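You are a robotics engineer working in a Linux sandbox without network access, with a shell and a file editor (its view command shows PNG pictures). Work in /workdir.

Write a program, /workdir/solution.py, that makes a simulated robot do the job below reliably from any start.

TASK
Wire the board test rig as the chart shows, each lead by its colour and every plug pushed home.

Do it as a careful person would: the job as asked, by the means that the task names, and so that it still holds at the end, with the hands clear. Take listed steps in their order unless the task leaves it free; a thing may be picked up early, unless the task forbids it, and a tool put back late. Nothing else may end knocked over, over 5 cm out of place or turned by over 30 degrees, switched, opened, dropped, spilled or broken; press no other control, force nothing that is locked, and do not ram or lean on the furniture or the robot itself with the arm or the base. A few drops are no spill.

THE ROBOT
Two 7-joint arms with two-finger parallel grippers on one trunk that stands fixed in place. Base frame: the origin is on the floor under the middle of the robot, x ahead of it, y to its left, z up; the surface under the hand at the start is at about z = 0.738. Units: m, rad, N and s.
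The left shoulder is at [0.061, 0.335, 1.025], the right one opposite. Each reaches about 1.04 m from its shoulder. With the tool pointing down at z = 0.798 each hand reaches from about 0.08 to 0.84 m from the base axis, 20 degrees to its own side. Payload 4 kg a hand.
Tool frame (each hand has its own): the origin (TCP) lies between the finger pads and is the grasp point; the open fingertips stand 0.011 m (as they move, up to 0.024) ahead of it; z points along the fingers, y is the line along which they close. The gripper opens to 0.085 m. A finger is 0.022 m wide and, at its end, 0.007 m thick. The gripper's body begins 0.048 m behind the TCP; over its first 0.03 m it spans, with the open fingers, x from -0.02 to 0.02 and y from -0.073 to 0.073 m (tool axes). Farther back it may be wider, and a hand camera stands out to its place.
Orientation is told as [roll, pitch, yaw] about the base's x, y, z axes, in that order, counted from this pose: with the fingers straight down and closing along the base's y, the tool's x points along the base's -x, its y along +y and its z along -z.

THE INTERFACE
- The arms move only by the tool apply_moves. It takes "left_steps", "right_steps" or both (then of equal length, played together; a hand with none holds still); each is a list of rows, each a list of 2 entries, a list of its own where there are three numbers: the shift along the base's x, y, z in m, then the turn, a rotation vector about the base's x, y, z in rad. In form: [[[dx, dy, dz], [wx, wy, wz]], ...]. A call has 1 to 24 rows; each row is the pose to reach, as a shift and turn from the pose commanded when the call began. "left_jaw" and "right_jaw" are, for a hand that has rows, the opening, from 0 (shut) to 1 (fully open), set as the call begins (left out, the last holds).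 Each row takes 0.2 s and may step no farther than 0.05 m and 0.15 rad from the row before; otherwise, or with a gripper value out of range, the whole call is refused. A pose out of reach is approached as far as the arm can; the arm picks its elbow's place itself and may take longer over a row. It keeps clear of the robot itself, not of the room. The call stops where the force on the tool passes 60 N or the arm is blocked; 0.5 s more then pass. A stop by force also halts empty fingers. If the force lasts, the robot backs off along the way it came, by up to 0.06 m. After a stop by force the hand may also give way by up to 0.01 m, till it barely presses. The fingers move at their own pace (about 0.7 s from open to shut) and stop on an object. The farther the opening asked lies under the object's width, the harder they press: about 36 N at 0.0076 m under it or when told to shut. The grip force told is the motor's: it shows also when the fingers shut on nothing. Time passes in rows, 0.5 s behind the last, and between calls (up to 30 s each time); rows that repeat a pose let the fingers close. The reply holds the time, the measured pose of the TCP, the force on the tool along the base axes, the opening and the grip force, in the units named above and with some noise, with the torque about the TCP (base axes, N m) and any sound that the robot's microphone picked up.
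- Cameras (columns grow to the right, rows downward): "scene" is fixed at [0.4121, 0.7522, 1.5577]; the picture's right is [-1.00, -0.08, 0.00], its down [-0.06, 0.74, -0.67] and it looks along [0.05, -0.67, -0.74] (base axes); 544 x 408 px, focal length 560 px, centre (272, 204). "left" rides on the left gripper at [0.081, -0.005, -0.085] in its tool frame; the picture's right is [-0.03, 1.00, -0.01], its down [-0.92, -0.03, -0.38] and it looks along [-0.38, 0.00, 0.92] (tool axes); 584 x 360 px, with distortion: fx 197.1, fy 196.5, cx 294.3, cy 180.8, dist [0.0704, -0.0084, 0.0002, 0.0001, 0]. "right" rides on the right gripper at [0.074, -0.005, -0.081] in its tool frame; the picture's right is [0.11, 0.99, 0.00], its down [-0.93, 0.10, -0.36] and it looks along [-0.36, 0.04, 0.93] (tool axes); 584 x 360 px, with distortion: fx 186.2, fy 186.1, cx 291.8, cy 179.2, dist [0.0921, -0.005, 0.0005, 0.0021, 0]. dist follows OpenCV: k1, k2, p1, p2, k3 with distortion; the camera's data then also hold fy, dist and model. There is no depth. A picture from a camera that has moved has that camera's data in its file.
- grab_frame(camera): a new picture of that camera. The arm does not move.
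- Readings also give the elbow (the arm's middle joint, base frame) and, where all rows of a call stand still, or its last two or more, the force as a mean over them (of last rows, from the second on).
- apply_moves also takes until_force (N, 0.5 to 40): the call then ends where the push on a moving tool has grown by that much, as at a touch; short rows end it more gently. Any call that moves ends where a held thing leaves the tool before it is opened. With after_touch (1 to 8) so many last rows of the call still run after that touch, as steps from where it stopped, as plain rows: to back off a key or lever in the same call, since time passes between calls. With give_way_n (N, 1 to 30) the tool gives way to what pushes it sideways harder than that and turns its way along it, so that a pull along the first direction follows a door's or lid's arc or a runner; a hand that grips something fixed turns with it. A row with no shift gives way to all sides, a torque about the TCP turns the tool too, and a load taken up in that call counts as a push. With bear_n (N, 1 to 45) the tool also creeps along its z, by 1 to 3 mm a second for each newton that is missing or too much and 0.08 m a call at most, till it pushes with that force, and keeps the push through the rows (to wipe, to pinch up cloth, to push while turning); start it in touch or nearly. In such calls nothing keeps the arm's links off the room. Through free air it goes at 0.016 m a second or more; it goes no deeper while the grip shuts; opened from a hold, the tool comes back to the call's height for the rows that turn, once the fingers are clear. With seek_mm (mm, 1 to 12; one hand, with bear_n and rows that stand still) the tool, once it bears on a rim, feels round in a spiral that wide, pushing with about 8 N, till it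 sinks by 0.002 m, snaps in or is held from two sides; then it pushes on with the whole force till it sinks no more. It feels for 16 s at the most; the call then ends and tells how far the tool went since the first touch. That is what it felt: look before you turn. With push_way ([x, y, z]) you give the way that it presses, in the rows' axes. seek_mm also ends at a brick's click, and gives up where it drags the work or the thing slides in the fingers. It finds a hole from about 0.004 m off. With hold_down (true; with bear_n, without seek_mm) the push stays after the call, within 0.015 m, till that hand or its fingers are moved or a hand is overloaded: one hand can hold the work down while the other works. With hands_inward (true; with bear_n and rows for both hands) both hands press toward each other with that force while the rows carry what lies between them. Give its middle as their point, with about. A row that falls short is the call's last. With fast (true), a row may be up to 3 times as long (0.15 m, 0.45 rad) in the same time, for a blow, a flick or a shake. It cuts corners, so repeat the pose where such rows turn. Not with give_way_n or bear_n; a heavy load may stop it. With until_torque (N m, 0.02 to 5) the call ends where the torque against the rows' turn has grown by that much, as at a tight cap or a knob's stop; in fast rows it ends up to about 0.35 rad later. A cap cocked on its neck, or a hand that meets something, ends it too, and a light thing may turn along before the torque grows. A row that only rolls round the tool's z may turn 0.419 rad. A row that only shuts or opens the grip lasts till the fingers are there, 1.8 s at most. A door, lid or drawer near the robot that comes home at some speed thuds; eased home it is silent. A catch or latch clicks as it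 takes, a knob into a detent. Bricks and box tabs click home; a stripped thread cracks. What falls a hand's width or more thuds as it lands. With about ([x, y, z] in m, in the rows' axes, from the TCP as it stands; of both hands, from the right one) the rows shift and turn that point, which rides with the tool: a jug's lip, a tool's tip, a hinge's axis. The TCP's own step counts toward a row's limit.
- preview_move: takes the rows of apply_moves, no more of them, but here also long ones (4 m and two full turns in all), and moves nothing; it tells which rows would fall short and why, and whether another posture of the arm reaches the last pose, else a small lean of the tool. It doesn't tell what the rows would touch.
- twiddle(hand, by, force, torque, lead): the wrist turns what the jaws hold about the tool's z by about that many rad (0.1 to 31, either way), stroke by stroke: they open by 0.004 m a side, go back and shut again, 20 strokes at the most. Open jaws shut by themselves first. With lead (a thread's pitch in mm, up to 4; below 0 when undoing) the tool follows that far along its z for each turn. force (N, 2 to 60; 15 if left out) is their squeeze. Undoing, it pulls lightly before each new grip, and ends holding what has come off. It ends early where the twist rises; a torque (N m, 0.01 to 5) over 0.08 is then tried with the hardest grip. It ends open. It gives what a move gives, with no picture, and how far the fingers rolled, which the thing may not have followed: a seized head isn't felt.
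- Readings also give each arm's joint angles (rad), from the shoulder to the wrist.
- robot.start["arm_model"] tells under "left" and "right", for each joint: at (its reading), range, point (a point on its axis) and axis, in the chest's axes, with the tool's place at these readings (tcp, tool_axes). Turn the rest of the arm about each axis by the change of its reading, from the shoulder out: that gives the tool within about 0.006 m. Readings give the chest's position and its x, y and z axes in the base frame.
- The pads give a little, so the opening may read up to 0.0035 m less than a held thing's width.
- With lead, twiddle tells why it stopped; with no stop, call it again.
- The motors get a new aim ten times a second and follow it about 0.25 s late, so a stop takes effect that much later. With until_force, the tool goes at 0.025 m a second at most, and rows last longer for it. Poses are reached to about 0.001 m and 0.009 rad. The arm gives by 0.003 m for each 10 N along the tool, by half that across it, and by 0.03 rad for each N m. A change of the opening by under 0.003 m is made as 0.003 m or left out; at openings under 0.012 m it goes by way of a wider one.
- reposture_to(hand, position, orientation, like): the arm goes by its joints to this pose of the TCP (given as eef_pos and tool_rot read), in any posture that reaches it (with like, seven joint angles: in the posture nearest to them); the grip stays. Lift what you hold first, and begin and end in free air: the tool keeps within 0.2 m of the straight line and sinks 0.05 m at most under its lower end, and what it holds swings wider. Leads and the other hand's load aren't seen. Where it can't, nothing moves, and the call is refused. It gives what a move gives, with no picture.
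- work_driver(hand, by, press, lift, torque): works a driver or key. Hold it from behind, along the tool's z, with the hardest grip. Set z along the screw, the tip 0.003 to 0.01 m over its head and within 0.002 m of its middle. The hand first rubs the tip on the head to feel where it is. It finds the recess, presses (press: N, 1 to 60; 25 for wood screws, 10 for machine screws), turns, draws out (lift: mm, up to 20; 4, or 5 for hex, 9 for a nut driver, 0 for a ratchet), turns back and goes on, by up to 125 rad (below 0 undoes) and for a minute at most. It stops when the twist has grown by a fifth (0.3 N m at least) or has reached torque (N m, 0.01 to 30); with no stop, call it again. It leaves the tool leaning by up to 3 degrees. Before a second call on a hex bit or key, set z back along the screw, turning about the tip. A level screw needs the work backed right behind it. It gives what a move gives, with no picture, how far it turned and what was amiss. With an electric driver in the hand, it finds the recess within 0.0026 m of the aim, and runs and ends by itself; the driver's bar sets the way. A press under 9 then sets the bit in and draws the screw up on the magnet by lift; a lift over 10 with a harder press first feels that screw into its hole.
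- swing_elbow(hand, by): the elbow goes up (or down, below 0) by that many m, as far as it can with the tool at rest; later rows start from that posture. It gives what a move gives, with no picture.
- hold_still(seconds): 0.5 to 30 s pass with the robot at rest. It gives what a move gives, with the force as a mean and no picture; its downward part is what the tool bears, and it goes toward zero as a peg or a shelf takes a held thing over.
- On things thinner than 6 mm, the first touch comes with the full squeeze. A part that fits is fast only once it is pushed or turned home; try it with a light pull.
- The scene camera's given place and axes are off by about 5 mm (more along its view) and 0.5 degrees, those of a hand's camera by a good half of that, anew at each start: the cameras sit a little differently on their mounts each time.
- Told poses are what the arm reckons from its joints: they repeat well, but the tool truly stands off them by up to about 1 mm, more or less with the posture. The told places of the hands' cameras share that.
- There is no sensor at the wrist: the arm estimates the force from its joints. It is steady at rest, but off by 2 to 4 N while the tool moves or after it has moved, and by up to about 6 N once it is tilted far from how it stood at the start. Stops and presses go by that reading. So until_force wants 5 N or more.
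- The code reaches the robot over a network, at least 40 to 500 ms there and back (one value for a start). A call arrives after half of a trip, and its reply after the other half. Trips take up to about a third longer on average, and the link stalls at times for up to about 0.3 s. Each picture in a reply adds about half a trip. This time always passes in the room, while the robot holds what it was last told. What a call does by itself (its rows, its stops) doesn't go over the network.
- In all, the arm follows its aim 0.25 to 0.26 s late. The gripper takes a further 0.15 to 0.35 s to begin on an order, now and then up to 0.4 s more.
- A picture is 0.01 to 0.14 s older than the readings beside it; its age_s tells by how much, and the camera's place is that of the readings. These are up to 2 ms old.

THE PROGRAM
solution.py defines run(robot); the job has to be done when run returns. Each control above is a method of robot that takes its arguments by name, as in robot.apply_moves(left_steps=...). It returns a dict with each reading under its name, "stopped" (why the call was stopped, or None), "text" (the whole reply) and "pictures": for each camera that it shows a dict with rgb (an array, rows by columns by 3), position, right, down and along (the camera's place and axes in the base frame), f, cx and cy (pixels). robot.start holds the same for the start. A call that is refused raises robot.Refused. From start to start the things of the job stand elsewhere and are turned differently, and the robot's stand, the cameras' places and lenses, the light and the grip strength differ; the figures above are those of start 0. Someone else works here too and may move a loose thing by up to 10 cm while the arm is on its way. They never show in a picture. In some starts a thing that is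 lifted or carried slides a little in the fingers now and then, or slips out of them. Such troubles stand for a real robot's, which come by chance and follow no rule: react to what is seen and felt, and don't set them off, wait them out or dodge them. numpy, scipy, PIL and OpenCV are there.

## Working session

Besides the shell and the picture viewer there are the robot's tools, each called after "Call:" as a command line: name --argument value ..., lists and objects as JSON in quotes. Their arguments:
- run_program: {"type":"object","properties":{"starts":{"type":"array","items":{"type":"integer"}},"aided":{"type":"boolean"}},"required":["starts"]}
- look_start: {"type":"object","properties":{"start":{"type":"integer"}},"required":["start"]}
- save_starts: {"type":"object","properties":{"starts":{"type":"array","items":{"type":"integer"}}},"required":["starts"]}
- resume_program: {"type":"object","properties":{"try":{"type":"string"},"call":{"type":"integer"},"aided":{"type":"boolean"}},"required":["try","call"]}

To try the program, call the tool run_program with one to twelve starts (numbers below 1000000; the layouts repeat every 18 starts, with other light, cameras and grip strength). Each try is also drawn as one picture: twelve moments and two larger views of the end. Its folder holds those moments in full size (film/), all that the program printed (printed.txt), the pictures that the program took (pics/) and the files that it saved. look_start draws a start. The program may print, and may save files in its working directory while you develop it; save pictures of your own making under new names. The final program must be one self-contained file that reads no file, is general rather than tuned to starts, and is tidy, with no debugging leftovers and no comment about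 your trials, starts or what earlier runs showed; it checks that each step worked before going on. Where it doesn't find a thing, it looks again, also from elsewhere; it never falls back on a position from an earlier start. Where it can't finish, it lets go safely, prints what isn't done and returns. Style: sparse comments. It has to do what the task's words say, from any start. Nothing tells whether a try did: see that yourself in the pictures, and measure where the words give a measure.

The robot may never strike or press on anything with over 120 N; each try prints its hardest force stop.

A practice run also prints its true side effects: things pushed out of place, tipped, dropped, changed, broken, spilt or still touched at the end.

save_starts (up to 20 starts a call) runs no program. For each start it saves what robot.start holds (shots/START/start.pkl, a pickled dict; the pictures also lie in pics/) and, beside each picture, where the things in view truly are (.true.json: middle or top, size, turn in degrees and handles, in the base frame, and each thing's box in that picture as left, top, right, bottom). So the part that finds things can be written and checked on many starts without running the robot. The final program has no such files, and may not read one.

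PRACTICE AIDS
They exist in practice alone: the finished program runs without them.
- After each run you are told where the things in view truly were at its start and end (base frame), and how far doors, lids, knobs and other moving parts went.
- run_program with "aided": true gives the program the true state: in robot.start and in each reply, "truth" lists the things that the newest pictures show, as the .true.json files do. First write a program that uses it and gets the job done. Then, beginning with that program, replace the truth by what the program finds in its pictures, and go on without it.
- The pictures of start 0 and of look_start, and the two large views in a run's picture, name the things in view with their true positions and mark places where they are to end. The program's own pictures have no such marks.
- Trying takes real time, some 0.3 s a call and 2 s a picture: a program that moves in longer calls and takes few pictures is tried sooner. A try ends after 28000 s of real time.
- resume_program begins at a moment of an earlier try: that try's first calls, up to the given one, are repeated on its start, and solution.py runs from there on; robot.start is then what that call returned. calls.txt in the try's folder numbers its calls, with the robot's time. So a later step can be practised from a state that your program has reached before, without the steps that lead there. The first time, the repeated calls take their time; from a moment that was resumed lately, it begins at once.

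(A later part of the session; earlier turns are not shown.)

```bash
cd /workdir && cat b.sh && wc -l src/* && cat src/g_hands.py
```

```text
./build.sh src/a_geom.py src/b_rig.py src/b_room.py src/c_arm.py src/d_motion.py src/e_plugs.py src/f_survey.py src/g_hands.py src/h_job.py "$@"
  116 src/a_geom.py
  206 src/b_rig.py
  123 src/b_room.py
   69 src/c_arm.py
  332 src/d_motion.py
  225 src/e_plugs.py
   85 src/f_survey.py
  334 src/g_hands.py
  239 src/h_job.py
 1729 total
from f_survey import *

HANG = 0.37  # from a held plug down to the tip of the lead's loose end
PINCH = 0.0085  # how much of a plug's body the picking hand holds
SNAG = 7  # the pull (N) that tells that a lead is caught
DRAW = 0.7  # the slope at which a cord is drawn from under the board

# A plug in a hand: the front of its body in the tool's axes, and the tool's pitch at which its pin points down.
Hold = namedtuple("Hold", "hand kind nose lean")


def pinched(hand, kind):
    """Held from above by the front of its body, the pin on the camera's side."""
    clearance = -0.0004 if kind is CORD else 0.0007
    return Hold(hand, kind, np.array([PINCH - FINGER_HALF, 0, FINGER_END - kind.height / 2 + clearance]), -np.pi / 2)


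def held_lengthwise(hand, kind, lean):
    """Held from behind by the rest of its body."""
    out = PINCH + 0.002 + FINGER_HALF * np.sin(lean)
    return Hold(hand, kind, np.array([-out * np.sin(lean), 0, FINGER_END + out * np.cos(lean)]), lean)


def nose_of(plug):
    return plug.centre + plug.axis * plug.kind.body / 2


def at_height(point, z):
    return np.array([point[0], point[1], z])


def both_ways(yaw, goal):
    turn = wrap(goal - yaw)
    return yaw + turn, yaw + turn - np.copysign(2 * np.pi, turn)


def withdrawn(aim):
    return shifted(aim, aim_axes(aim) @ [0.01, 0, -0.1])


def offering(hold, point, yaw, pitch=-1.4):
    """The aim that holds a plug out from the side, its rear tipped toward the robot so that the cord droops that way."""
    return aim_at(point, hold.nose, yaw, pitch, 0.6 * SIDES[hold.hand])


def taking(hold, point, offer):
    """The way in to a plug that is held out; closing across the other hand's grip sets the plug straight."""
    ahead, over, _ = aim_axes(offer).T
    over = over * np.sign(over[2])
    yaw, pitch, roll = angles_of(np.column_stack([over, np.cross(ahead, over), ahead]), np.pi)
    at = aim_at(point, hold.nose, yaw, pitch + hold.lean, roll)
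    return shifted(at, 0.06 * over - 0.04 * ahead), shifted(at, -0.012 * ahead), at


class Hands:
    """Picks plugs off the bench, passes them from hand to hand and pushes them home."""

    def __init__(self, body):
        self.body, self.room, self.hold, self.seated = body, body.room, None, {}

    def check_hold(self, hold):
        if abs(self.body.width(hold.hand) - hold.kind.width) > (0.0028 if hold.kind is CORD else 0.0013):
            raise Trouble("the %s hand doesn't hold it as it should" % hold.hand)

    def holding(self):
        return self.hold is not None and self.body.width(self.hold.hand) > 0.0005

    def follow(self, paths, costs):
        best = self.body.choose(self.hold.hand, paths, np.array(costs))
        self.body.travel(self.hold.hand, *paths[best])
        return best

    def draws(self, hold, plug, grip):
        """(cost, aims) that draw the cord out along the plug, if it may run under the rig's board."""
        rig, line = self.room.rig, nose_of(plug) - np.outer(np.linspace(0, 0.2, 21), plug.axis)
        near = line[self.room.from_board(line) < 0.02]
        if not len(near):
            return []
        outward, found = rig.axes[:, 1] * np.sign(rig.local(plug.centre)[1]), []
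        for cost, way in ((0, plug.axis + outward), (0.2, outward), (0.4, plug.axis)):
            yaw, slope = both_ways(grip[3], heading(way) + np.pi)[0], unit(way) * np.cos(DRAW) + UP * np.sin(DRAW)
            found.append((cost, [aim_at(near[0] + length * slope, hold.nose, yaw, DRAW)
                                 for length in (max(np.linalg.norm(line[0] - near[0]), 0.08), 0.36)]))
        return found

    def lifts(self, hold, plug, grip, anchor):
        """Costs and paths up from a grip, till the lead hangs free or toward its other end's socket, and on to the rig."""
        rig, up, found = self.room.rig, raised(grip, 0.04), []
        if anchor is None:
            aside, draws = np.copysign(0.29, rig.local(grip[:3])[1]), self.draws(hold, plug, grip)
            tops = [rig.centre + self.room.bench.axes @ [x, aside, HANG] for x in (0.02, -0.06, -0.13)]
        else:
            tops, draws = [at_height(anchor + share * (grip[:3] - anchor), rig.top + 0.16) for share in (0.6, 0.3)], []
        middle = np.array([min(rig.centre[0], 0.52), rig.centre[1], tops[0][2] + 0.03])
        for (i, top), yaw, pitch in product(enumerate(tops), both_ways(grip[3], GIVING_YAW[hold.hand]), (0, -0.4, -0.8)):
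            high = aim_at(top, hold.nose, yaw, pitch)
            for cost, aims in draws + [(2 * bool(draws), [raised(grip, 0.07), (2 * raised(grip, 0.07) + high) / 3])]:
                found.append((cost + 0.05 * i, [up, *aims, high, offering(hold, middle, yaw)]))
        return zip(*found)

    def pick_plans(self, hand, plug, anchor):
        """Plans that begin with the camera straight over the plug's nose."""
        body, hold = self.body, pinched(hand, plug.kind)
        grip = aim_at(nose_of(plug), hold.nose, heading(plug.axis) + np.pi)
        view = aim_at(nose_of(plug) + 0.14 * UP, body.eyes[hand], grip[3])
        if self.room.from_board(view[:3]) < 0.06:
            view[2] = self.room.rig.top + 0.07
        costs, lifts = self.lifts(hold, plug, grip, anchor)
        return body.plan(hand, [[view, raised(grip, view[2] - grip[2]), grip, *lift] for lift in lifts], costs)

    def pick(self, hand, plug, opening, anchor):
        body, hold = self.body, pinched(hand, plug.kind)
        now = body.aims[hand]
        grip = aim_at(nose_of(plug), hold.nose, both_ways(now[3], heading(plug.axis) + np.pi)[0])
        above, (costs, lifts) = raised(grip, now[2] - grip[2]), self.lifts(hold, plug, grip, anchor)
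        lift = lifts[body.choose(hand, [[above, grip, *lift] for lift in lifts], np.array(costs))]
        body.travel(hand, above, raised(grip, 0.022), jaw=opening, step=0.03)
        body.travel(hand, grip, step=0.005)
        if body.force(hand)[2] > 16:
            raise Trouble("a finger came down on something")
        body.grip(hand, 0)
        kind = min([CORD] if plug.kind is CORD else kinds_of(plug.colour), key=lambda kind: abs(kind.width - body.width(hand)))
        pos, axes = body.pose(hand)
        nose = (at_height(nose_of(plug), self.room.rig.table + kind.height / 2) - pos) @ axes
        hold = hold._replace(kind=kind, nose=nose * [1, 0, 1])
        self.check_hold(hold)
        self.hold = hold
        body.travel(hand, *lift[:2], step=0.03)
        if anchor is not None:
            body.travel(hand, *lift[2:4], step=0.03)
        elif not self.pull(*lift[2:4]):
            self.free_lead(grip, lift)

    def pull(self, *aims):
        """Lifts a lead on with care; tells whether it came along."""
        for aim in aims:
            if not any(self.body.move(self.hold.hand, aim, until_force=SNAG) or self.check_hold(self.hold) for _ in range(2)):
                return False
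        return True

    def free_lead(self, grip, lift):
        """Gets out a lead that is caught under the board, or else lays its plug back."""
        body, hold = self.body, self.hold
        slack, out = [aim_at(aim[:3] + aim_axes(aim) @ hold.nose, hold.nose, aim[3]) for aim in lift[1:3]]
        try:
            body.travel(hold.hand, slack, step=0.02)
            with self.rig_tipped(other(hold.hand)):
                came = self.pull(out)
            if not (came and self.pull(lift[3])):
                raise Trouble("the lead is caught")
        except Trouble:
            if self.holding():
                body.move(hold.hand, slack, lift[0], raised(grip, 0.004), step=0.02)
            self.let_go(hold.hand)
            raise

    @contextmanager
    def rig_tipped(self, hand):
        """Holds the rig's left end up by a finger's width, by the one module that the fingers can span."""
        body, rig = self.body, self.room.rig
        if hand != "right":
            raise Trouble("the lead is caught")
        x0, x1, _, y = np.divide(MODULES["adapter"][0], 1000)
        place, tips = np.array([(x0 + x1) / 2, y - 0.013, -0.02]), 0.012 * UP
        grips = [aim_at(rig.world(place), tips, rig.yaw + turn, sign * pitch)
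                 for pitch in (0.3, 0.15, 0.5) for sign, turn in ((-1, 0.5 * np.pi), (1, 1.5 * np.pi))]
        plans = body.plan(hand, [[raised(grip, 0.1), raised(grip, 0.05)] for grip in grips], 0.1 * np.arange(len(grips)))
        grip = grips[body.start_best(plans, jaw=FULL_OPENING).index]
        seen = self.room.follow_rig(body.look(hand)) or rig
        try:
            for play in (0, 0.0015, -0.0015, 0.003, -0.003):
                aim = aim_at(seen.world(place + [play, 0, 0]), tips, grip[3] + seen.yaw - rig.yaw, grip[4])
                body.travel(hand, raised(aim, 0.03), step=0.02)
                if body.move(hand, aim, until_force=12) or body.aims[hand][2] < aim[2] + 0.008:
                    body.grip(hand, 0)
                    break
            if not x1 - x0 - 0.005 < body.width(hand) < FULL_OPENING - 0.001:
                raise Trouble("the rig can't be gripped")
            try:
                body.shift(hand, 0.022 * UP, step=0.003)
                yield
            finally:
                body.shift(hand, -0.02 * UP, step=0.003)
        finally:
            body.grip(hand, FULL_OPENING)
            body.shift(hand, 0.1 * UP, step=0.02)
            park(body, hand, body.aims[other(hand)])

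    def lay_out(self, spots):
        """Sets the lead's hanging end down at one of the (cost, socket, place) spots; tells the place."""
        hold, rig = self.hold, self.room.rig
        now, paths, costs, places = self.body.aims[hold.hand], [], [], []
        for (cost, socket, place), turn, pitch in product(spots, (0, -0.6, 0.6, -1.3, 1.3), (0, 0.45, 0.9)):
            inward, yaw = unit(at_height(rig.socket(socket) - place, 0)), now[3] + turn
            top = place - (0.04 + 0.03 * pitch) * rot_z(yaw)[:, 0] + (0.24 + 0.045 * pitch + hold.kind.body + hold.kind.pin) * UP
            points = [top + 0.02 * inward + 0.12 * UP, top + 0.02 * (UP - inward), top + 0.08 * inward - 0.06 * UP]
            paths.append([aim_at(point, hold.nose, yaw, pitch + hold.lean) for point in points])
            costs.append(cost)
            places.append(place)
        return places[self.follow(paths, costs)]

    def socket_yaws(self, kind, yaw):
        """The yaws round the given one at which a hand can seat this kind of plug."""
        if kind not in USB_KINDS:
            return yaw + np.radians(np.arange(-120, 121, 30))
        slot = self.room.rig.yaw + np.pi / 2 * (kind.width < kind.height)
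        return [turn for flip in (0, np.pi) for turn in both_ways(yaw, slot + flip) if abs(turn - yaw) < 4]

    def deliveries(self, hold, yaw, socket, slack):
        """(cost, path) to the socket, such that the cord's slack comes down to one side of it."""
        goal = self.room.rig.socket(socket)
        tip, aside, low = goal + hold.kind.pin * UP, at_height(slack, 0), min(slack[2], 0.05)
        return [(0.6 * (1 - share) - 0.4 * unit(aside) @ rot_z(turn)[:, 0],
                 [aim_at(tip + share * aside + slack[2] * UP, hold.nose, turn, hold.lean + 0.25)]
                 + [aim_at(point, hold.nose, turn, hold.lean) for point in (tip + share * aside + low * UP, tip + low * UP, goal)])
                for turn in self.socket_yaws(hold.kind, yaw) for share in (1, 0.5, 0)]

    def hold_out(self, socket, slack, spot):
        """Holds the plug out where the other hand can take it and deliver it; gives that hand's plans and holds."""
        body, rig, giving = self.body, self.room.rig, self.hold
        taker, now = other(giving.hand), body.aims[giving.hand]
        holds = [held_lengthwise(taker, crosswise(giving.kind), lean) for lean in (0, 0.22, 0.44)]
        facing = both_ways(now[3], GIVING_YAW[giving.hand])[0]
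        goal = rig.socket(socket) + 0.19 * UP if spot is None else rig.centre + (HANG + 0.03) * UP
        meets = [(at_height(goal + share * (now[:3] - goal) + [ahead, 0, 0], goal[2]), facing + turn, pitch)
                 for share, ahead, turn, pitch in product((0.8, 0.4, 0, -0.4), (0, -0.08, 0.08), (0, -0.5, 0.5), (-1.4,))]
        aims = [offering(giving, *meet) for meet in meets]
        costs = np.array([0.01 * i + body.ease(taker, taking(holds[0], meets[i][0], aim)[0]) for i, aim in enumerate(aims)])
        for limit in (3, 3.5, 4, 5, np.inf, np.inf):
            best = body.choose(giving.hand, [[aim, withdrawn(aim)] for aim in aims], costs)
            body.travel(giving.hand, aims[best])
            (pos, axes), options = body.pose(giving.hand), []
            for hold in holds:
                way = taking(hold, pos + axes @ giving.nose, aims[best])
                yaw = way[0][3]
                detours = [[]] if spot is None else [
                    [aim_at(spot + HANG * UP, hold.nose, yaw + turn, 0.7)] for turn in (-0.6, 0.6)]
                options += [(hold, cost + 2 * hold.lean, [*way, *detour, *path])
                            for detour in detours for cost, path in self.deliveries(hold, yaw, socket, slack)]
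            plans = body.plan(taker, [option[2] for option in options], [option[1] for option in options], rival=False)
            if any(plan.cost < limit for plan in plans):
                return plans, [option[0] for option in options]
            costs += np.exp(-np.linalg.norm((aims - aims[best]) / [0.1, 0.1, 0.1, 1, 1, 1], axis=1))
        raise Trouble("the hands find no place to pass the plug")

    def hand_over(self, socket, slack, spot=None):
        """The other hand takes the plug from behind, so that it can push along it."""
        body, giver, taker = self.body, self.hold.hand, other(self.hold.hand)
        plans, holds = self.hold_out(socket, slack, spot)
        plan = body.start_best(plans, jaw=0.044)
        self.check_hold(self.hold)
        aside, behind, at = plan.path[:3]
        body.travel(taker, (aside + 3 * behind) / 4, behind, (behind + at) / 2, at, step=0.02)
        body.grip(taker, 0)
        try:
            self.check_hold(holds[plan.index])
        except Trouble:
            body.grip(taker, 0.044)
            body.travel(taker, behind, aside, step=0.02)
            raise
        body.grip(giver, 0.03)
        self.hold = holds[plan.index]
        body.move(giver, withdrawn(body.aims[giver]), step=0.025)
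        self.check_hold(self.hold)
        park(body, giver, max(plan.path, key=lambda aim: SIDES[giver] * aim[1]))

    def insert(self, socket, slack):
        body, hold, rig = self.body, self.hold, None
        hand = hold.hand
        for _ in range(3):
            if rig is not self.room.rig:
                rig = self.room.rig
                costs, paths = zip(*self.deliveries(hold, body.aims[hand][3], socket, slack))
                *path, home = paths[body.choose(hand, paths, np.array(costs))]
                body.travel(hand, *path, raised(home, hold.kind.pin + 0.03))
                view = body.look(hand)
                ring, score = find_ring(view, self.room.follow_rig(view) or rig, socket, 0.006)
        if score > 0.6:
            home = shifted(home, ring - rig.socket(socket))
        body.travel(hand, raised(home, hold.kind.pin + 0.004), step=0.01)
        if not self.push_home(home):
            body.shift(hand, (hold.kind.pin + 0.01) * UP, step=0.004)
            body.resync(hand)
            raise Trouble("the plug didn't go into " + socket)
        self.seated[socket] = hold, home[3]

    def push_home(self, home):
        """Feels for the socket and pushes; tells whether the plug snapped in."""
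        body, hand = self.body, self.hold.hand
        snaps = body.heard.count("snap")
        for options in ({"bear_n": 28, "seek_mm": 4}, {"bear_n": 45, "give_way_n": 2}, {"bear_n": 45, "seek_mm": 7}):
            body.move(hand, *[body.aims[hand]] * 4, push_way=[0, 0, -1], **options)
            body.unload(hand)
            if body.heard.count("snap") > snaps or body.aims[hand][2] < home[2] - 0.006:
                break
        return body.heard.count("snap") > snaps

    def unplug(self, socket):
        """Pulls a plug out again and lifts its lead clear."""
        body, (hold, yaw), goal = self.body, self.seated[socket], self.room.rig.socket(socket)
        hand, yaws = hold.hand, self.socket_yaws(hold.kind, yaw)
        paths = [[aim_at(goal + height * UP, hold.nose, turn, hold.lean + tilt)
                  for height, tilt in ((0.1, 0), (0, 0), (0.035, 0), (HANG - 0.05, 0.5))] for turn in yaws]
        park(body, other(hand), goal)
        _, home, out, high = body.start_best(body.plan(hand, paths, np.abs(yaws - yaw)), jaw=hold.kind.width + 0.012).path
        body.travel(hand, home, until_force=15)
        body.grip(hand, 0)
        self.check_hold(hold)
        self.hold = hold
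        body.travel(hand, out, step=0.003)
        self.check_hold(hold)
        del self.room.filled[socket]
        body.heard = ""
        if not self.pull(high):
            raise Trouble("the lead is caught")

    def let_go(self, hand):
        self.hold = None
        self.body.grip(hand, self.body.width(hand) + 0.012)
        self.body.shift(hand, max(self.room.rig.top + 0.15 - self.body.aims[hand][2], 0) * UP, step=0.025)
        self.body.resync(hand)

    def put_down(self, lines, height):
        """Comes down from this height along one of the (cost, first place, last place) lines and lets go."""
        hold, rig = self.hold, self.room.rig
        now, paths, costs = self.body.aims[hold.hand], [], []
        pitches = (0, -0.3) if hold.lean < 0 else (1.0, 0.7)
        for (cost, first, last), turn, pitch in product(lines, (0, -0.7, 0.7, -1.5, 1.5, -2.3, 2.3), pitches):
            low = 0.009 + hold.kind.pin * np.cos(pitch - hold.lean)
            points = [at_height(first, rig.table + height), at_height(last, rig.table + low + 0.03), at_height(last, rig.table + low)]
            paths.append([raised(now, max(rig.top + 0.15 - now[2], 0))] + [aim_at(point, hold.nose, now[3] + turn, pitch) for point in points])
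            costs.append(cost)
        self.follow(paths, costs)
        self.let_go(hold.hand)
```

```bash
cd /workdir && cat src/h_job.py
```

```text
from g_hands import *

# Leads whose loops can hang off the rig's edges come first.
ORDER = ["grey", "white", "green", "blue", "black", "red", "yellow"]
MOST_SETBACKS = 8


class Job:
    def __init__(self, body, wiring):
        self.body, self.room, self.hands, self.wiring = body, body.room, Hands(body), wiring
        self.grounds, self.loose_ends, self.tried, self.bad_spots = [], {}, [], {colour: [] for colour in wiring}
        self.colour, self.setbacks = None, dict.fromkeys(wiring, 0)

    def free_sockets(self, colour):
        return [name for name in self.wiring[colour] if name not in self.room.filled]

    def anchor(self, colour):
        """The socket that already holds one end of this lead, if any."""
        return next((name for name in self.wiring[colour] if name in self.room.filled), None)

    def open_leads(self):
        return [colour for colour in ORDER if self.free_sockets(colour) and self.setbacks[colour] < MOST_SETBACKS]

    def side_of(self, point):
        return "left" if self.room.rig.local(point)[1] > 0 else "right"

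    def look_down(self, point, distance):
        hand = self.side_of(point)
        park(self.body, other(hand), point)
        yaws = np.degrees(GIVING_YAW[hand] + self.room.bench.yaw) + np.array([0, 30, -30, 90, -90, 180])
        return Ground(self.body.look_at(hand, at_height(point, self.room.rig.table), distance, yaws, [5, -10], 0.12), self.room)

    def look_around(self):
        """Looks at the bench on both sides of the rig, from elsewhere after each setback."""
        x, y = [(0.03, 0.33), (0.13, 0.28), (-0.05, 0.28), (0.05, 0.4)][sum(self.setbacks.values()) % 4]
        self.grounds = [self.look_down(self.room.rig.centre + self.room.bench.axes @ [x, SIDES[side] * y, 0], 0.32)
                        for side in sorted(HANDS, key=lambda hand: self.body.aims[hand][2])]

    def places(self, colour):
        """Places on the bench where this lead's plugs can be picked up again, and what speaks against each."""
        room = self.room
        grid = plane_grid(at_height(room.rig.centre, room.rig.table), 0.3, 0.55, 0.002, room.bench.yaw)
        taken, hidden = zip(*[clutter(ground, grid, set(ORDER) - {colour}) for ground in self.grounds])
        crowding = cv2.blur(25.0 * np.any(taken, 0) + 4 * np.all(hidden, 0), (41, 41))[::10, ::10].ravel()
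        places = grid[::10, ::10].reshape(-1, 3)
        reach = np.min([np.linalg.norm((places - arm.shoulder)[:, :2], axis=1) for arm in self.body.arms.values()], 0)
        margin = np.minimum.reduce([room.on_bench(places), room.from_board(places) - 0.03,
                                    room.distance(places + 0.15 * UP) - 0.04, 0.75 - reach])
        return places[margin > 0.06], (crowding + 20 * np.maximum(0.11 - margin, 0))[margin > 0.06]

    def spots(self, colour, sockets):
        """The best places for the loose end of a lead that goes to one of these sockets, as (cost, socket, place)."""
        room, (places, costs), found = self.room, self.places(colour), []
        for place in self.bad_spots[colour]:
            costs += np.exp(-np.linalg.norm((places - place)[:, :2], axis=1) ** 2 / 0.04 ** 2)
        for socket in sockets:
            foot = at_height(room.rig.socket(socket), room.rig.table)
            length = np.linalg.norm(places - foot, axis=1)
            totals = costs + 6 * length * np.mean(room.from_board(np.linspace(foot, places, 20)) < 0, 0) + 5 * (0.27 - length)
            found += [(totals[i], socket, places[i]) for i in np.flatnonzero((0.17 < length) & (length < 0.27))]
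        if not found:
            raise Trouble("there is no room for the lead's loose end")
        found.sort(key=lambda spot: spot[0])
        _, socket, place = found[0]
        return [spot for spot in found if spot[1] == socket and self.side_of(spot[2]) == self.side_of(place)][:25]

    def lines(self):
        """The best stretches of bench for a whole lead, as (cost, first place, last place)."""
        (places, costs), found = self.places(self.colour), []
        for place, cost in zip(places[::2], costs[::2]):
            totals = costs + 30 * np.abs(np.linalg.norm(places - place, axis=1) - 0.16)
            away = np.linalg.norm((place - self.loose_ends[self.colour])[:2])
            found.append((cost + totals.min() + 3 * away, places[totals.argmin()], place))
        return sorted(found, key=lambda line: line[0])[:60]

    def take(self, options):
        """Picks up the most promising of the (promise, plug) options that a hand can get at; tells whether there was one."""
        def tries(plug):
            return sum(np.linalg.norm(plug.centre - place) < 0.008 for place in self.tried)

        options = sorted(options, key=lambda option: 0.2 * tries(option[1]) - option[0])
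        for plug in [plug for _, plug in options if tries(plug) < 2][:6]:
            hand, socket = self.side_of(plug.centre), self.anchor(plug.colour)
            anchor = socket and self.room.rig.socket(socket)
            plans = self.hands.pick_plans(hand, plug, anchor)
            if plans:
                self.colour, self.loose_ends[plug.colour] = plug.colour, plug.centre
                self.tried.append(plug.centre)
                self.body.start_best(plans, jaw=0.025)
                self.hands.pick(hand, *self.inspect(hand, plug), anchor)
                return True
        return False

    def inspect(self, hand, plug):
        """A plug or a piece of cord as it shows from close by, and the opening for it."""
        ground = Ground(self.body.look(hand), self.room)
        if plug.kind is CORD:
            for cord in sorted(find_cords(ground, plug.colour), key=lambda cord: np.linalg.norm(cord.centre - plug.centre)):
                if np.linalg.norm(cord.centre - plug.centre) < 0.03:
                    return cord._replace(axis=cord.axis * np.sign(cord.axis @ plug.axis)), 0.014
        else:
            close = refit(ground, plug, 0.008, [plug.colour])
            if close.score > 0.6:
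                return close, finger_room(ground, close)[1]
        raise Trouble("it isn't where it seemed to be")

    def take_plug(self, grounds, costs):
        """Takes a plug that lies free, of one of the colours that costs are given for."""
        options = []
        for ground in grounds:
            for plug in find_plugs(ground, list(costs)):
                crowding = finger_room(ground, plug)[0]
                if plug.score > 0.65 and crowding < 0.1:
                    options.append((plug.score - 2 * crowding + 0.05 * (plug.kind.name == "wide") - costs[plug.colour], plug))
        return self.take(options)

    def take_cord(self, colours):
        """Takes a lead by its cord, if possible a little behind a plug."""
        options, plugs = [], [plug for ground in self.grounds for plug in find_plugs(ground, colours)]
        for ground, colour in product(self.grounds, colours):
            for cord in find_cords(ground, colour):
                way = min((plug.centre - cord.centre for plug in plugs if plug.colour == colour),
                          key=np.linalg.norm, default=0.15 * unit(cord.centre - self.room.rig.centre))
                cord = cord._replace(axis=cord.axis * np.copysign(1, cord.axis @ way))
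                options.append((cord.score - 4 * abs(np.linalg.norm(way) - 0.06), cord))
        return self.take(options)

    def plug_in(self, socket, slack):
        hand = self.hands.hold.hand
        self.hands.insert(socket, slack)
        self.room.filled[socket] = self.colour
        self.hands.let_go(hand)
        if "pop" in self.body.heard:
            raise Trouble("a plug was heard coming out")

    def toward(self, socket, place):
        return 0.04 * unit(at_height(place - self.room.rig.socket(socket), 0)) + 0.035 * UP

    def seat_first(self, spots):
        socket = spots[0][1]
        self.loose_ends[self.colour] = place = self.hands.lay_out(spots)
        self.plug_in(socket, self.toward(socket, place))

    def begin_lead(self):
        self.look_around()
        costs = {colour: 0.15 * self.spots(colour, self.wiring[colour])[0][0] + 0.03 * ORDER.index(colour) + 0.05 * self.setbacks[colour]
                 for colour in self.open_leads()}
        if not self.take_plug(self.grounds, costs):
            self.take_cord(self.open_leads())
            raise Trouble("no plug lies free")
        sockets = self.wiring[self.colour]
        spots = self.spots(self.colour, {"wide": sockets[:1], "slim": sockets[1:]}.get(self.hands.hold.kind.name, sockets))
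        _, socket, place = spots[0]
        self.hands.hand_over(socket, self.toward(socket, place), place)
        self.seat_first(spots)

    def slack_side(self, first, second):
        """The side of the line between two sockets where a loop of cord covers the fewest empty ones."""
        rig = self.room.rig
        side, middle = unit(np.cross(UP, rig.socket(second) - rig.socket(first))), (rig.socket(first) + rig.socket(second)) / 2
        empty = np.array([rig.socket(name) for name in SOCKETS if name not in self.room.filled]) - middle
        return min((side, -side), key=lambda way: np.exp(-np.linalg.norm(empty - 0.07 * way, axis=1) ** 2 / 0.08 ** 2).sum())

    def finish_lead(self):
        colour, place = self.colour, self.loose_ends[self.colour]
        anchor, (socket,) = self.anchor(colour), self.free_sockets(colour)
        if not self.take_plug([self.look_down(place, 0.22)], {colour: 0}):
            self.look_around()
            if not self.take_plug(self.grounds, {colour: 0}):
                self.bad_spots[colour].append(place)
                self.hands.unplug(anchor)
                self.seat_first(self.spots(colour, [anchor]))
                raise Trouble("its second plug had to be laid out anew")
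        slack = 0.08 * self.slack_side(anchor, socket) + 0.11 * UP
        self.hands.hand_over(socket, slack)
        self.plug_in(socket, slack)

    def lay_aside(self):
        """Lays the lead that is in hand where it can be taken up afresh."""
        hand, anchor = self.hands.hold.hand, self.anchor(self.colour)
        park(self.body, other(hand), self.loose_ends[self.colour])
        if anchor:
            self.hands.put_down([(cost, place, place) for cost, _, place in self.spots([anchor])], 0.17)
        else:
            self.hands.put_down(self.lines(), HANG + 0.03)
        self.loose_ends[self.colour] = self.body.aims[hand][:3]

    def clear_hands(self):
        for hand in HANDS:
            self.hands.let_go(hand)
        for hand in HANDS:
            park(self.body, hand, self.room.rig.centre)

    def check_rig(self):
        """Sees whether the rig has been moved, and which plug is out if one was heard coming out."""
        body, room = self.body, self.room
        hand = min(HANDS, key=lambda hand: np.linalg.norm(body.arms[hand].shoulder - room.rig.centre))
        park(body, other(hand), room.rig.centre)
        yaws = np.degrees(room.rig.yaw) + np.array([180, 160, 200])
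        view = body.look_at(hand, room.rig.world([-0.03, 0, 0]), 0.28, yaws, [25, 40], 0.05)
        rig = room.follow_rig(view) or room.rig
        bareness = {name: room.rig_top.bareness(view, rig, name) for name in room.filled}
        for name in sorted(bareness, key=bareness.get, reverse=True)[:body.heard.count("pop")]:
            del room.filled[name]
        body.heard = ""

    def attempt(self, step):
        try:
            step()
        except Trouble as trouble:
            print("Setback with the %s lead: %s." % (self.colour, trouble))
            return False
        return True

    def work(self):
        while self.open_leads():
            self.colour = max(self.open_leads(), key=lambda colour: self.anchor(colour) is not None)
            if not self.attempt(self.finish_lead if self.anchor(self.colour) else self.begin_lead):
                self.setbacks[self.colour] += 1
                if self.hands.holding():
                    self.attempt(self.lay_aside)
                self.attempt(self.clear_hands)
                self.attempt(self.check_rig)
            elif not self.open_leads():
                self.attempt(self.check_rig)
        self.attempt(self.clear_hands)


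def run(robot):
    body = Body(robot, robot.start)
    wiring = survey(body)
    if wiring is None:
        print("Not done: no lead is wired, as the rig and its chart couldn't be made out.")
        return
    job = Job(body, wiring)
    job.work()
    for colour in wiring:
        if job.free_sockets(colour):
            print("Not done: the %s lead isn't in %s." % (colour, " and ".join(job.free_sockets(colour))))
```

```bash
cd /workdir && cat src/d_motion.py
```

```text
from c_arm import *

FULL_OPENING = 0.085
FINGER_END, FINGER_HALF = 0.0237, 0.011
STORED = (0.53, 0.98, 0.45)  # from where on, and how high, instruments fill the bench's far left corner
GIVE = np.array([0.00015, 0.00015, 0.00028])  # m per N
# Spheres (x, y, z, radius) that cover the hand behind its fingertips, in the tool's axes.
HAND_SPHERES = np.array([
    [0, 0.018, -0.012, 0.012], [0, -0.018, -0.012, 0.012], [0, 0.035, -0.045, 0.02], [0, -0.035, -0.045, 0.02],
    [0, 0.05, -0.075, 0.022], [0, -0.05, -0.075, 0.022], [0, 0, -0.05, 0.02], [0, 0, -0.095, 0.04],
    [0, 0, -0.135, 0.045], [0, 0, -0.185, 0.047], [0, 0, -0.245, 0.05], [0, 0, -0.31, 0.06],
    [0.084, 0, -0.097, 0.024], [0.055, 0.025, -0.16, 0.028], [0.055, -0.025, -0.16, 0.028], [-0.05, 0, -0.1, 0.022]])
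ARM_RADII = np.concatenate([HAND_SPHERES[:, 3], [0.05, 0.05, 0.055, 0.075, 0.07, 0.065, 0.065, 0.07]])

Plan = namedtuple("Plan", "cost hand index path posture way")


def other(hand):
    return HANDS[1 - HANDS.index(hand)]


def aim_axes(aim):
    """Tool axes of aims given as (x, y, z, yaw, pitch, roll); with pitch over 0 the camera is uppermost."""
    aim = np.asarray(aim)
    turn = Rotation.from_euler("ZXY", aim.reshape(-1, 6)[:, [3, 5, 4]])
    return turn.as_matrix().reshape(aim.shape[:-1] + (3, 3)) @ DOWN


def angles_of(axes, near_yaw):
    yaw, roll, pitch = Rotation.from_matrix(axes @ DOWN).as_euler("ZXY")
    return near_yaw + wrap(yaw - near_yaw), pitch, roll


def aim_at(point, held, yaw, pitch=0.0, roll=0.0):
    """The aim that brings a point given in the tool's axes to a point in the room."""
    aim = np.array([*point, yaw, pitch, roll])
    return shifted(aim, -aim_axes(aim) @ held)


def shifted(aim, by):
    return np.asarray(aim) + [*by, 0, 0, 0]


def raised(aim, height):
    return shifted(aim, height * UP)


def box_distance(points, half):
    d = np.abs(points) - half
    return np.linalg.norm(np.maximum(d, 0), axis=-1) + np.minimum(d.max(-1), 0)


def spheres(points, tool):
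    hand = points[:, 7, None] + HAND_SPHERES[:, :3] @ tool.transpose(0, 2, 1)
    share = np.array([0.25, 0.5, 0.75, 1])[:, None]
    links = [points[:, a, None] + (points[:, b] - points[:, a])[:, None] * share for a, b in ((5, 3), (3, 1))]
    return np.concatenate([hand] + links, 1)


class Room:
    """What the arms keep clear of. The bench's frame lies at its near right corner, the chart's at its foot."""

    def __init__(self, rig, bench, chart):
        self.rig, self.bench, self.chart = rig, bench, chart
        self.filled, self.pale, self.rig_top = {}, None, None

    def follow_rig(self, view):
        """Takes the rig's pose from a picture if it has been moved; tells the pose that the picture shows, if any."""
        seen = self.rig_top.locate(view, self.rig)
        if seen and np.linalg.norm(seen.world(MODULE_BOX) - self.rig.world(MODULE_BOX), axis=1).max() > 0.005:
            self.rig = seen
        return seen

    def on_bench(self, points):
        """How far points are inside the edges of the bench's top."""
        local = self.bench.local(points)[..., :2]
        return np.minimum(local, [BENCH_DEPTH, BENCH_WIDTH] - local).min(-1)

    def from_board(self, points):
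        return box_distance(self.rig.local(points)[..., :2], BOARD_BOX[1, :2])

    def distance(self, points):
        rig = self.rig
        local = rig.local(points)
        gaps = [points[..., 2] - rig.table, box_distance(local + [0, 0, 0.05], [0.103, 0.173, 0.05])]
        for name in self.filled:
            gaps.append(box_distance(points - rig.socket(name), [0, 0, 0.035]) - 0.007)
        x, y, z = np.moveaxis(self.chart.local(points), -1, 0)
        face = z * np.sin(CHART_LEAN) - x * np.cos(CHART_LEAN)
        gaps.append(np.maximum.reduce([face, np.abs(y) - CHART_WIDTH / 2, z - 0.27]) - 0.012)
        x, y, z = np.moveaxis(self.bench.local(points), -1, 0)
        gaps.append(y - np.interp(z, [0.3, 0.5], [0.008, 0.03]))
        gaps.append(np.maximum.reduce([STORED[0] - x, STORED[1] - y, z - STORED[2]]))
        gaps.append(np.hypot(points[..., 0] + 0.03, points[..., 1]) - 0.06)
        return np.minimum.reduce(gaps)


class Body:
    """The robot's two arms: where they are aimed, and how they get elsewhere."""

    def __init__(self, robot, start):
        self.robot, self.state, self.room, self.heard = robot, start, None, ""
        self.arms = {h: Arm(start["arm_model"][h], start["chest position"]) for h in HANDS}
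        self.mounts = {h: np.zeros(6) for h in HANDS}
        self.told, self.aims, self.eyes = {}, {h: np.zeros(6) for h in HANDS}, {}
        for hand in HANDS:
            self.resync(hand)
            pos, axes = self.pose(hand)
            self.eyes[hand] = (start["pictures"][hand]["position"] - pos) @ axes

    def call(self, control, **arguments):
        try:
            self.state = getattr(self.robot, control)(**arguments)
        except self.robot.Refused as refusal:
            raise Trouble("a move was refused: %s" % refusal)
        self.heard += str(self.state.get("heard") or "")

    def pose(self, hand):
        turn = Rotation.from_euler("xyz", self.state[hand + "_tool_rot"]).as_matrix()
        return np.array(self.state[hand + "_eef_pos"]), turn @ DOWN

    def joints(self, hand):
        return np.array(self.state[hand + "_joint angles"])

    def width(self, hand):
        return self.state[hand + "_width"]

    def force(self, hand):
        return np.array(self.state[hand + "_wrist_force"])

    def resync(self, hand):
        pos, axes = self.told[hand] = self.pose(hand)
        self.aims[hand] = np.array([*pos, *angles_of(axes, self.aims[hand][3])])

    def look(self, camera):
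        view = View(self.robot.grab_frame(camera=camera)["pictures"][camera])
        if camera in HANDS:
            view = corrected(view, self.mounts[camera])
            view.tool, view.width = self.pose(camera), self.width(camera)
        return view

    def move(self, hand, *aims, step=0.04, jaw=None, **options):
        """Goes straight from aim to aim; tells whether the hand got there unstopped."""
        rows, last = [], self.aims[hand]
        for aim in aims:
            d = np.asarray(aim) - last
            count = int(max(np.linalg.norm(d[:3]) / step, np.hypot(abs(d[3]) + abs(d[4]), d[5]) / 0.145)) + 1
            rows += [last + d * (i + 1) / count for i in range(count)]
            last = rows[-1]
        if jaw is not None:
            options[hand + "_jaw"] = min(jaw / FULL_OPENING, 1.0)
        for chunk in np.array_split(rows, -(-len(rows) // 24)):
            pos, axes = self.told[hand]
            steps = [[(row[:3] - pos).tolist(), rotvec(aim_axes(row) @ axes.T).tolist()] for row in chunk]
            self.call("apply_moves", **{hand + "_steps": steps}, **options)
            self.aims[hand], self.told[hand] = chunk[-1], (chunk[-1][:3], aim_axes(chunk[-1]))
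            if self.state["stopped"] or "out of reach" in self.state["text"]:
                self.resync(hand)
                return False
        return True

    def travel(self, hand, *aims, **options):
        if not self.move(hand, *aims, **options):
            raise Trouble("the %s hand didn't get there: %s" % (hand, self.state["stopped"] or "out of reach"))

    def shift(self, hand, by, **options):
        return self.move(hand, shifted(self.aims[hand], by), **options)

    def unload(self, hand):
        """Takes back what the arm has given under a push."""
        self.resync(hand)
        if np.linalg.norm(self.force(hand)) > 6:
            self.shift(hand, self.force(hand) * GIVE)
            self.resync(hand)

    def grip(self, hand, opening):
        self.shift(hand, [0, 0, 0], jaw=opening)

    def risk(self, hand, q, rival=None):
        """A cost for each posture: small in the open, infinite where it would touch or pass a joint's end."""
        arm = self.arms[hand]
        points, hinges, tool = arm.forward(q)
        centres = spheres(points, tool)
        gaps = self.room.distance(centres) - ARM_RADII
        near_hand, near_arm = gaps[:, :16].min(1), gaps[:, 16:].min(1)
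        if rival is not False:
            rival = self.joints(other(hand)) if rival is None else rival
            others = spheres(*self.arms[other(hand)].forward(rival[None])[::2])[0]
            squares = (centres ** 2).sum(-1)[..., None] + (others ** 2).sum(-1) - 2 * centres @ others.T
            apart = np.sqrt(np.abs(squares)) - ARM_RADII - ARM_RADII[:, None]
            near_arm = np.minimum(near_arm, apart.min((1, 2)) - 0.015)
        slack = arm.slack(q)
        cost = (np.maximum(1 - near_hand / 0.015, 0) + np.maximum(1 - near_arm / 0.04, 0) + np.maximum(1 - slack / 0.2, 0)
                + np.maximum(1 - q[:, 3] / 0.6, 0) + 0.5 * hinges[:, 3, 2] ** 4 + 0.04 * q[:, 0] ** 2)
        return np.where((near_hand < 0) | (near_arm < 0) | (slack < 0), np.inf, cost)

    def simulate(self, hand, q, paths, rival=None):
        """Where the arm's joints end up along each path of aims, the worst risk on it, and their travel."""
        arm, q = self.arms[hand], q.copy()
        wrists = np.linalg.norm(paths[..., :3] - arm.hand * aim_axes(paths)[..., 2] - arm.shoulder, axis=-1)
        worst, travel = np.where(wrists.max(1) < arm.upper + arm.fore, 0, np.inf), np.zeros(len(q))
        for begin, end in zip(paths.swapaxes(0, 1), paths.swapaxes(0, 1)[1:]):
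            d = end - begin
            counts = (np.maximum(np.linalg.norm(d[:, :3], axis=1) / 0.04, np.linalg.norm(d[:, 3:], axis=1) / 0.2) + 1) // 1
            for i in range(1, int(counts.max()) + 1):
                live = np.flatnonzero(np.isfinite(worst) & (counts >= i))
                if not len(live):
                    break
                aims = begin[live] + d[live] * (i / counts[live, None])
                new, reached = arm.settle(q[live], aims[:, :3], aim_axes(aims))
                jump = np.abs(new - q[live]).max(1)
                cost = self.risk(hand, new, rival) + 4 * np.maximum(jump - 0.35, 0)
                worst[live] = np.maximum(worst[live], np.where(reached & (jump < 0.7), cost, np.inf))
                travel[live] += jump
                q[live] = new
        return q, worst, travel

    def approaches(self, hand, aim):
        """Ways from the present aim to another: straight or over the top, turning either way round."""
        now, ways = self.aims[hand], []
        turn = wrap(aim[3] - now[3])
        for yaw in (now[3] + turn, now[3] + turn - np.copysign(2 * np.pi, turn)):
            end = np.array([*aim[:3], yaw, *aim[4:]])
            far = np.linalg.norm(end[:2] - now[:2]) > 0.06 or abs(yaw - now[3]) > 0.6
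            height = self.room.rig.top + 0.13 if far else 0
            ways.append([now] + [raised(a, max(height - a[2], 0)) for a in (now, end)] + [end])
        return np.array(ways)

    def ease(self, hand, aim):
        """The least risk of any posture at this aim, the other arm left aside."""
        return self.risk(hand, self.arms[hand].inverse(aim[:3], aim_axes(aim)), False).min(initial=np.inf)

    def plan(self, hand, paths, costs, rival=None):
        """Ranks the ways to take up and follow one of the paths, if need be in another posture."""
        arm, now = self.arms[hand], self.joints(hand)
        paths = np.array(paths, float)
        firsts, which = np.unique(paths[:, 0], axis=0, return_inverse=True)

        def ranked(starts):
            options = [(i, *start) for k, *start in starts if np.isfinite(start[2]) for i in np.flatnonzero(which == k)]
            if not options:
                return []
            index, postures, ways, efforts = zip(*options)
            _, risks, travels = self.simulate(hand, np.array(postures), paths[list(index)], rival)
            totals = np.take(costs, index) + efforts + risks + 0.05 * travels
            return [Plan(totals[i], hand, index[i], paths[index[i]], postures[i], ways[i])
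                    for i in np.argsort(totals)[:20] if np.isfinite(totals[i])]

        ways = np.concatenate([self.approaches(hand, aim) for aim in firsts])
        ends, risks, travels = self.simulate(hand, np.tile(now, (len(ways), 1)), ways)
        plans = ranked([(i // 2, ends[i], ways[i], 0.5 * risks[i] + 0.08 * travels[i]) for i in range(len(ways))])
        if not (plans and plans[0].cost < min(costs) + 1.4):
            postures = [arm.inverse(aim[:3], aim_axes(aim)) for aim in firsts]
            plans += ranked([(k, q, None, 0.9 + 0.5 * risk + 0.2 * np.abs(q - now).max())
                             for k, some in enumerate(postures) for q, risk in zip(some, self.risk(hand, some))])
        return plans

    def joint_route(self, hand, goal):
        """Postures to pass on the way to another, such that the hand stays high and clear."""
        arm, now = self.arms[hand], self.joints(hand)
        ends = arm.forward(np.array([now, goal]))[0][:, 7]
        rng = np.random.default_rng(0)
        vias = (now + goal) / 2 + rng.normal(size=(150, 7)) * np.linspace(0, 1, 150)[:, None] * [1, 0.6, 1, 0.6, 1, 1, 0.5]
        share = np.linspace(0, 1, 13)[1:, None, None]
        q = np.concatenate([now + (vias - now) * share, vias + (goal - vias) * share])
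        flat = q.reshape(-1, 7)
        points, _, tool = arm.forward(flat)
        from_ends = np.linalg.norm(points[:, 7, None] - ends, axis=-1)
        floor = np.minimum((ends[:, 2] - 0.012 + 0.5 * from_ends).min(1), self.room.rig.top + 0.12)
        wide = (points[:, 7, 2] < floor) | (points[:, 7, 0] < 0.2) | (np.abs(points[:, 5:, 1]).max(1) > 0.65)
        risks = np.where(wide, np.inf, self.risk(hand, flat)).reshape(q.shape[:2]).max(0)
        totals = risks + 0.3 * (np.abs(vias - now).max(1) + np.abs(goal - vias).max(1)) + np.linspace(0, 0.3, 150)
        best = totals.argmin()
        if not np.isfinite(totals[best]):
            return None
        track = np.concatenate([ends[:1], points[:, 7].reshape(len(q), -1, 3)[:, best]])
        stops = [0]
        while stops[-1] < len(q):
            a = stops[-1]
            b = len(q) if best == 0 or a >= len(share) else len(share)
            while b > a + 1 and (np.linalg.norm(track[a:b + 1] - np.linspace(track[a], track[b], b + 1 - a), axis=1).max() > 0.12
                                 or track[a:b + 1, 2].min() < min(track[a, 2], track[b, 2]) - 0.03):
                b -= 1
            stops.append(b)
        return q[np.array(stops[1:]) - 1, best]

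    def take_up(self, plan, jaw):
        """Brings the arm to a plan's first aim in the plan's posture."""
        hand, aim = plan.hand, plan.path[0]
        if plan.way is not None:
            self.travel(hand, *plan.way[1:], jaw=jaw)
        else:
            route = self.joint_route(hand, plan.posture)
            if route is None:
                return False
            self.grip(hand, jaw)
            points, _, tools = self.arms[hand].forward(route)
            points[-1, 7], tools[-1] = aim[:3], aim_axes(aim)
            for q, pos, axes in zip(route, points[:, 7], tools):
                self.call("reposture_to", hand=hand, position=pos.tolist(), like=q.tolist(),
                          orientation=Rotation.from_matrix(axes @ DOWN).as_euler("xyz").tolist())
                self.resync(hand)
                if self.state["stopped"]:
                    raise Trouble("the %s arm was stopped on its way" % hand)
        self.aims[hand], self.told[hand] = aim.copy(), (aim[:3], aim_axes(aim))
        return True

    def start_best(self, plans, jaw=None):
        for plan in sorted(plans, key=lambda plan: plan.cost):
            if self.take_up(plan, jaw):
                return plan
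        raise Trouble("no arm can get there")

    def go(self, hand, aims, costs, jaw=None):
        """Goes to the best of several aims."""
        return self.start_best(self.plan(hand, np.array(aims)[:, None], costs), jaw)

    def choose(self, hand, paths, costs, rival=None):
        """The index of the best path that goes on from the present aim and posture."""
        paths = np.array([[self.aims[hand], *path] for path in paths])
        _, risks, travels = self.simulate(hand, np.tile(self.joints(hand), (len(paths), 1)), paths, rival)
        totals = costs + risks + 0.05 * travels
        if not np.isfinite(totals.min()):
            raise Trouble("the %s arm finds no clear way on" % hand)
        return totals.argmin()

    def look_at(self, hand, point, distance, yaws, pitches, slant=0.38):
        """A picture of a point, seen at a slant to the tool's z; earlier yaws and pitches (degrees) are liked better."""
        target = self.eyes[hand] + distance * rot_y(-slant) @ UP
        aims = [aim_at(point, target, *np.radians([yaw, pitch])) for yaw in yaws for pitch in pitches]
        self.go(hand, aims, [0.25 * (i + j) for i in range(len(yaws)) for j in range(len(pitches))], jaw=0.02)
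        return self.look(hand)
```

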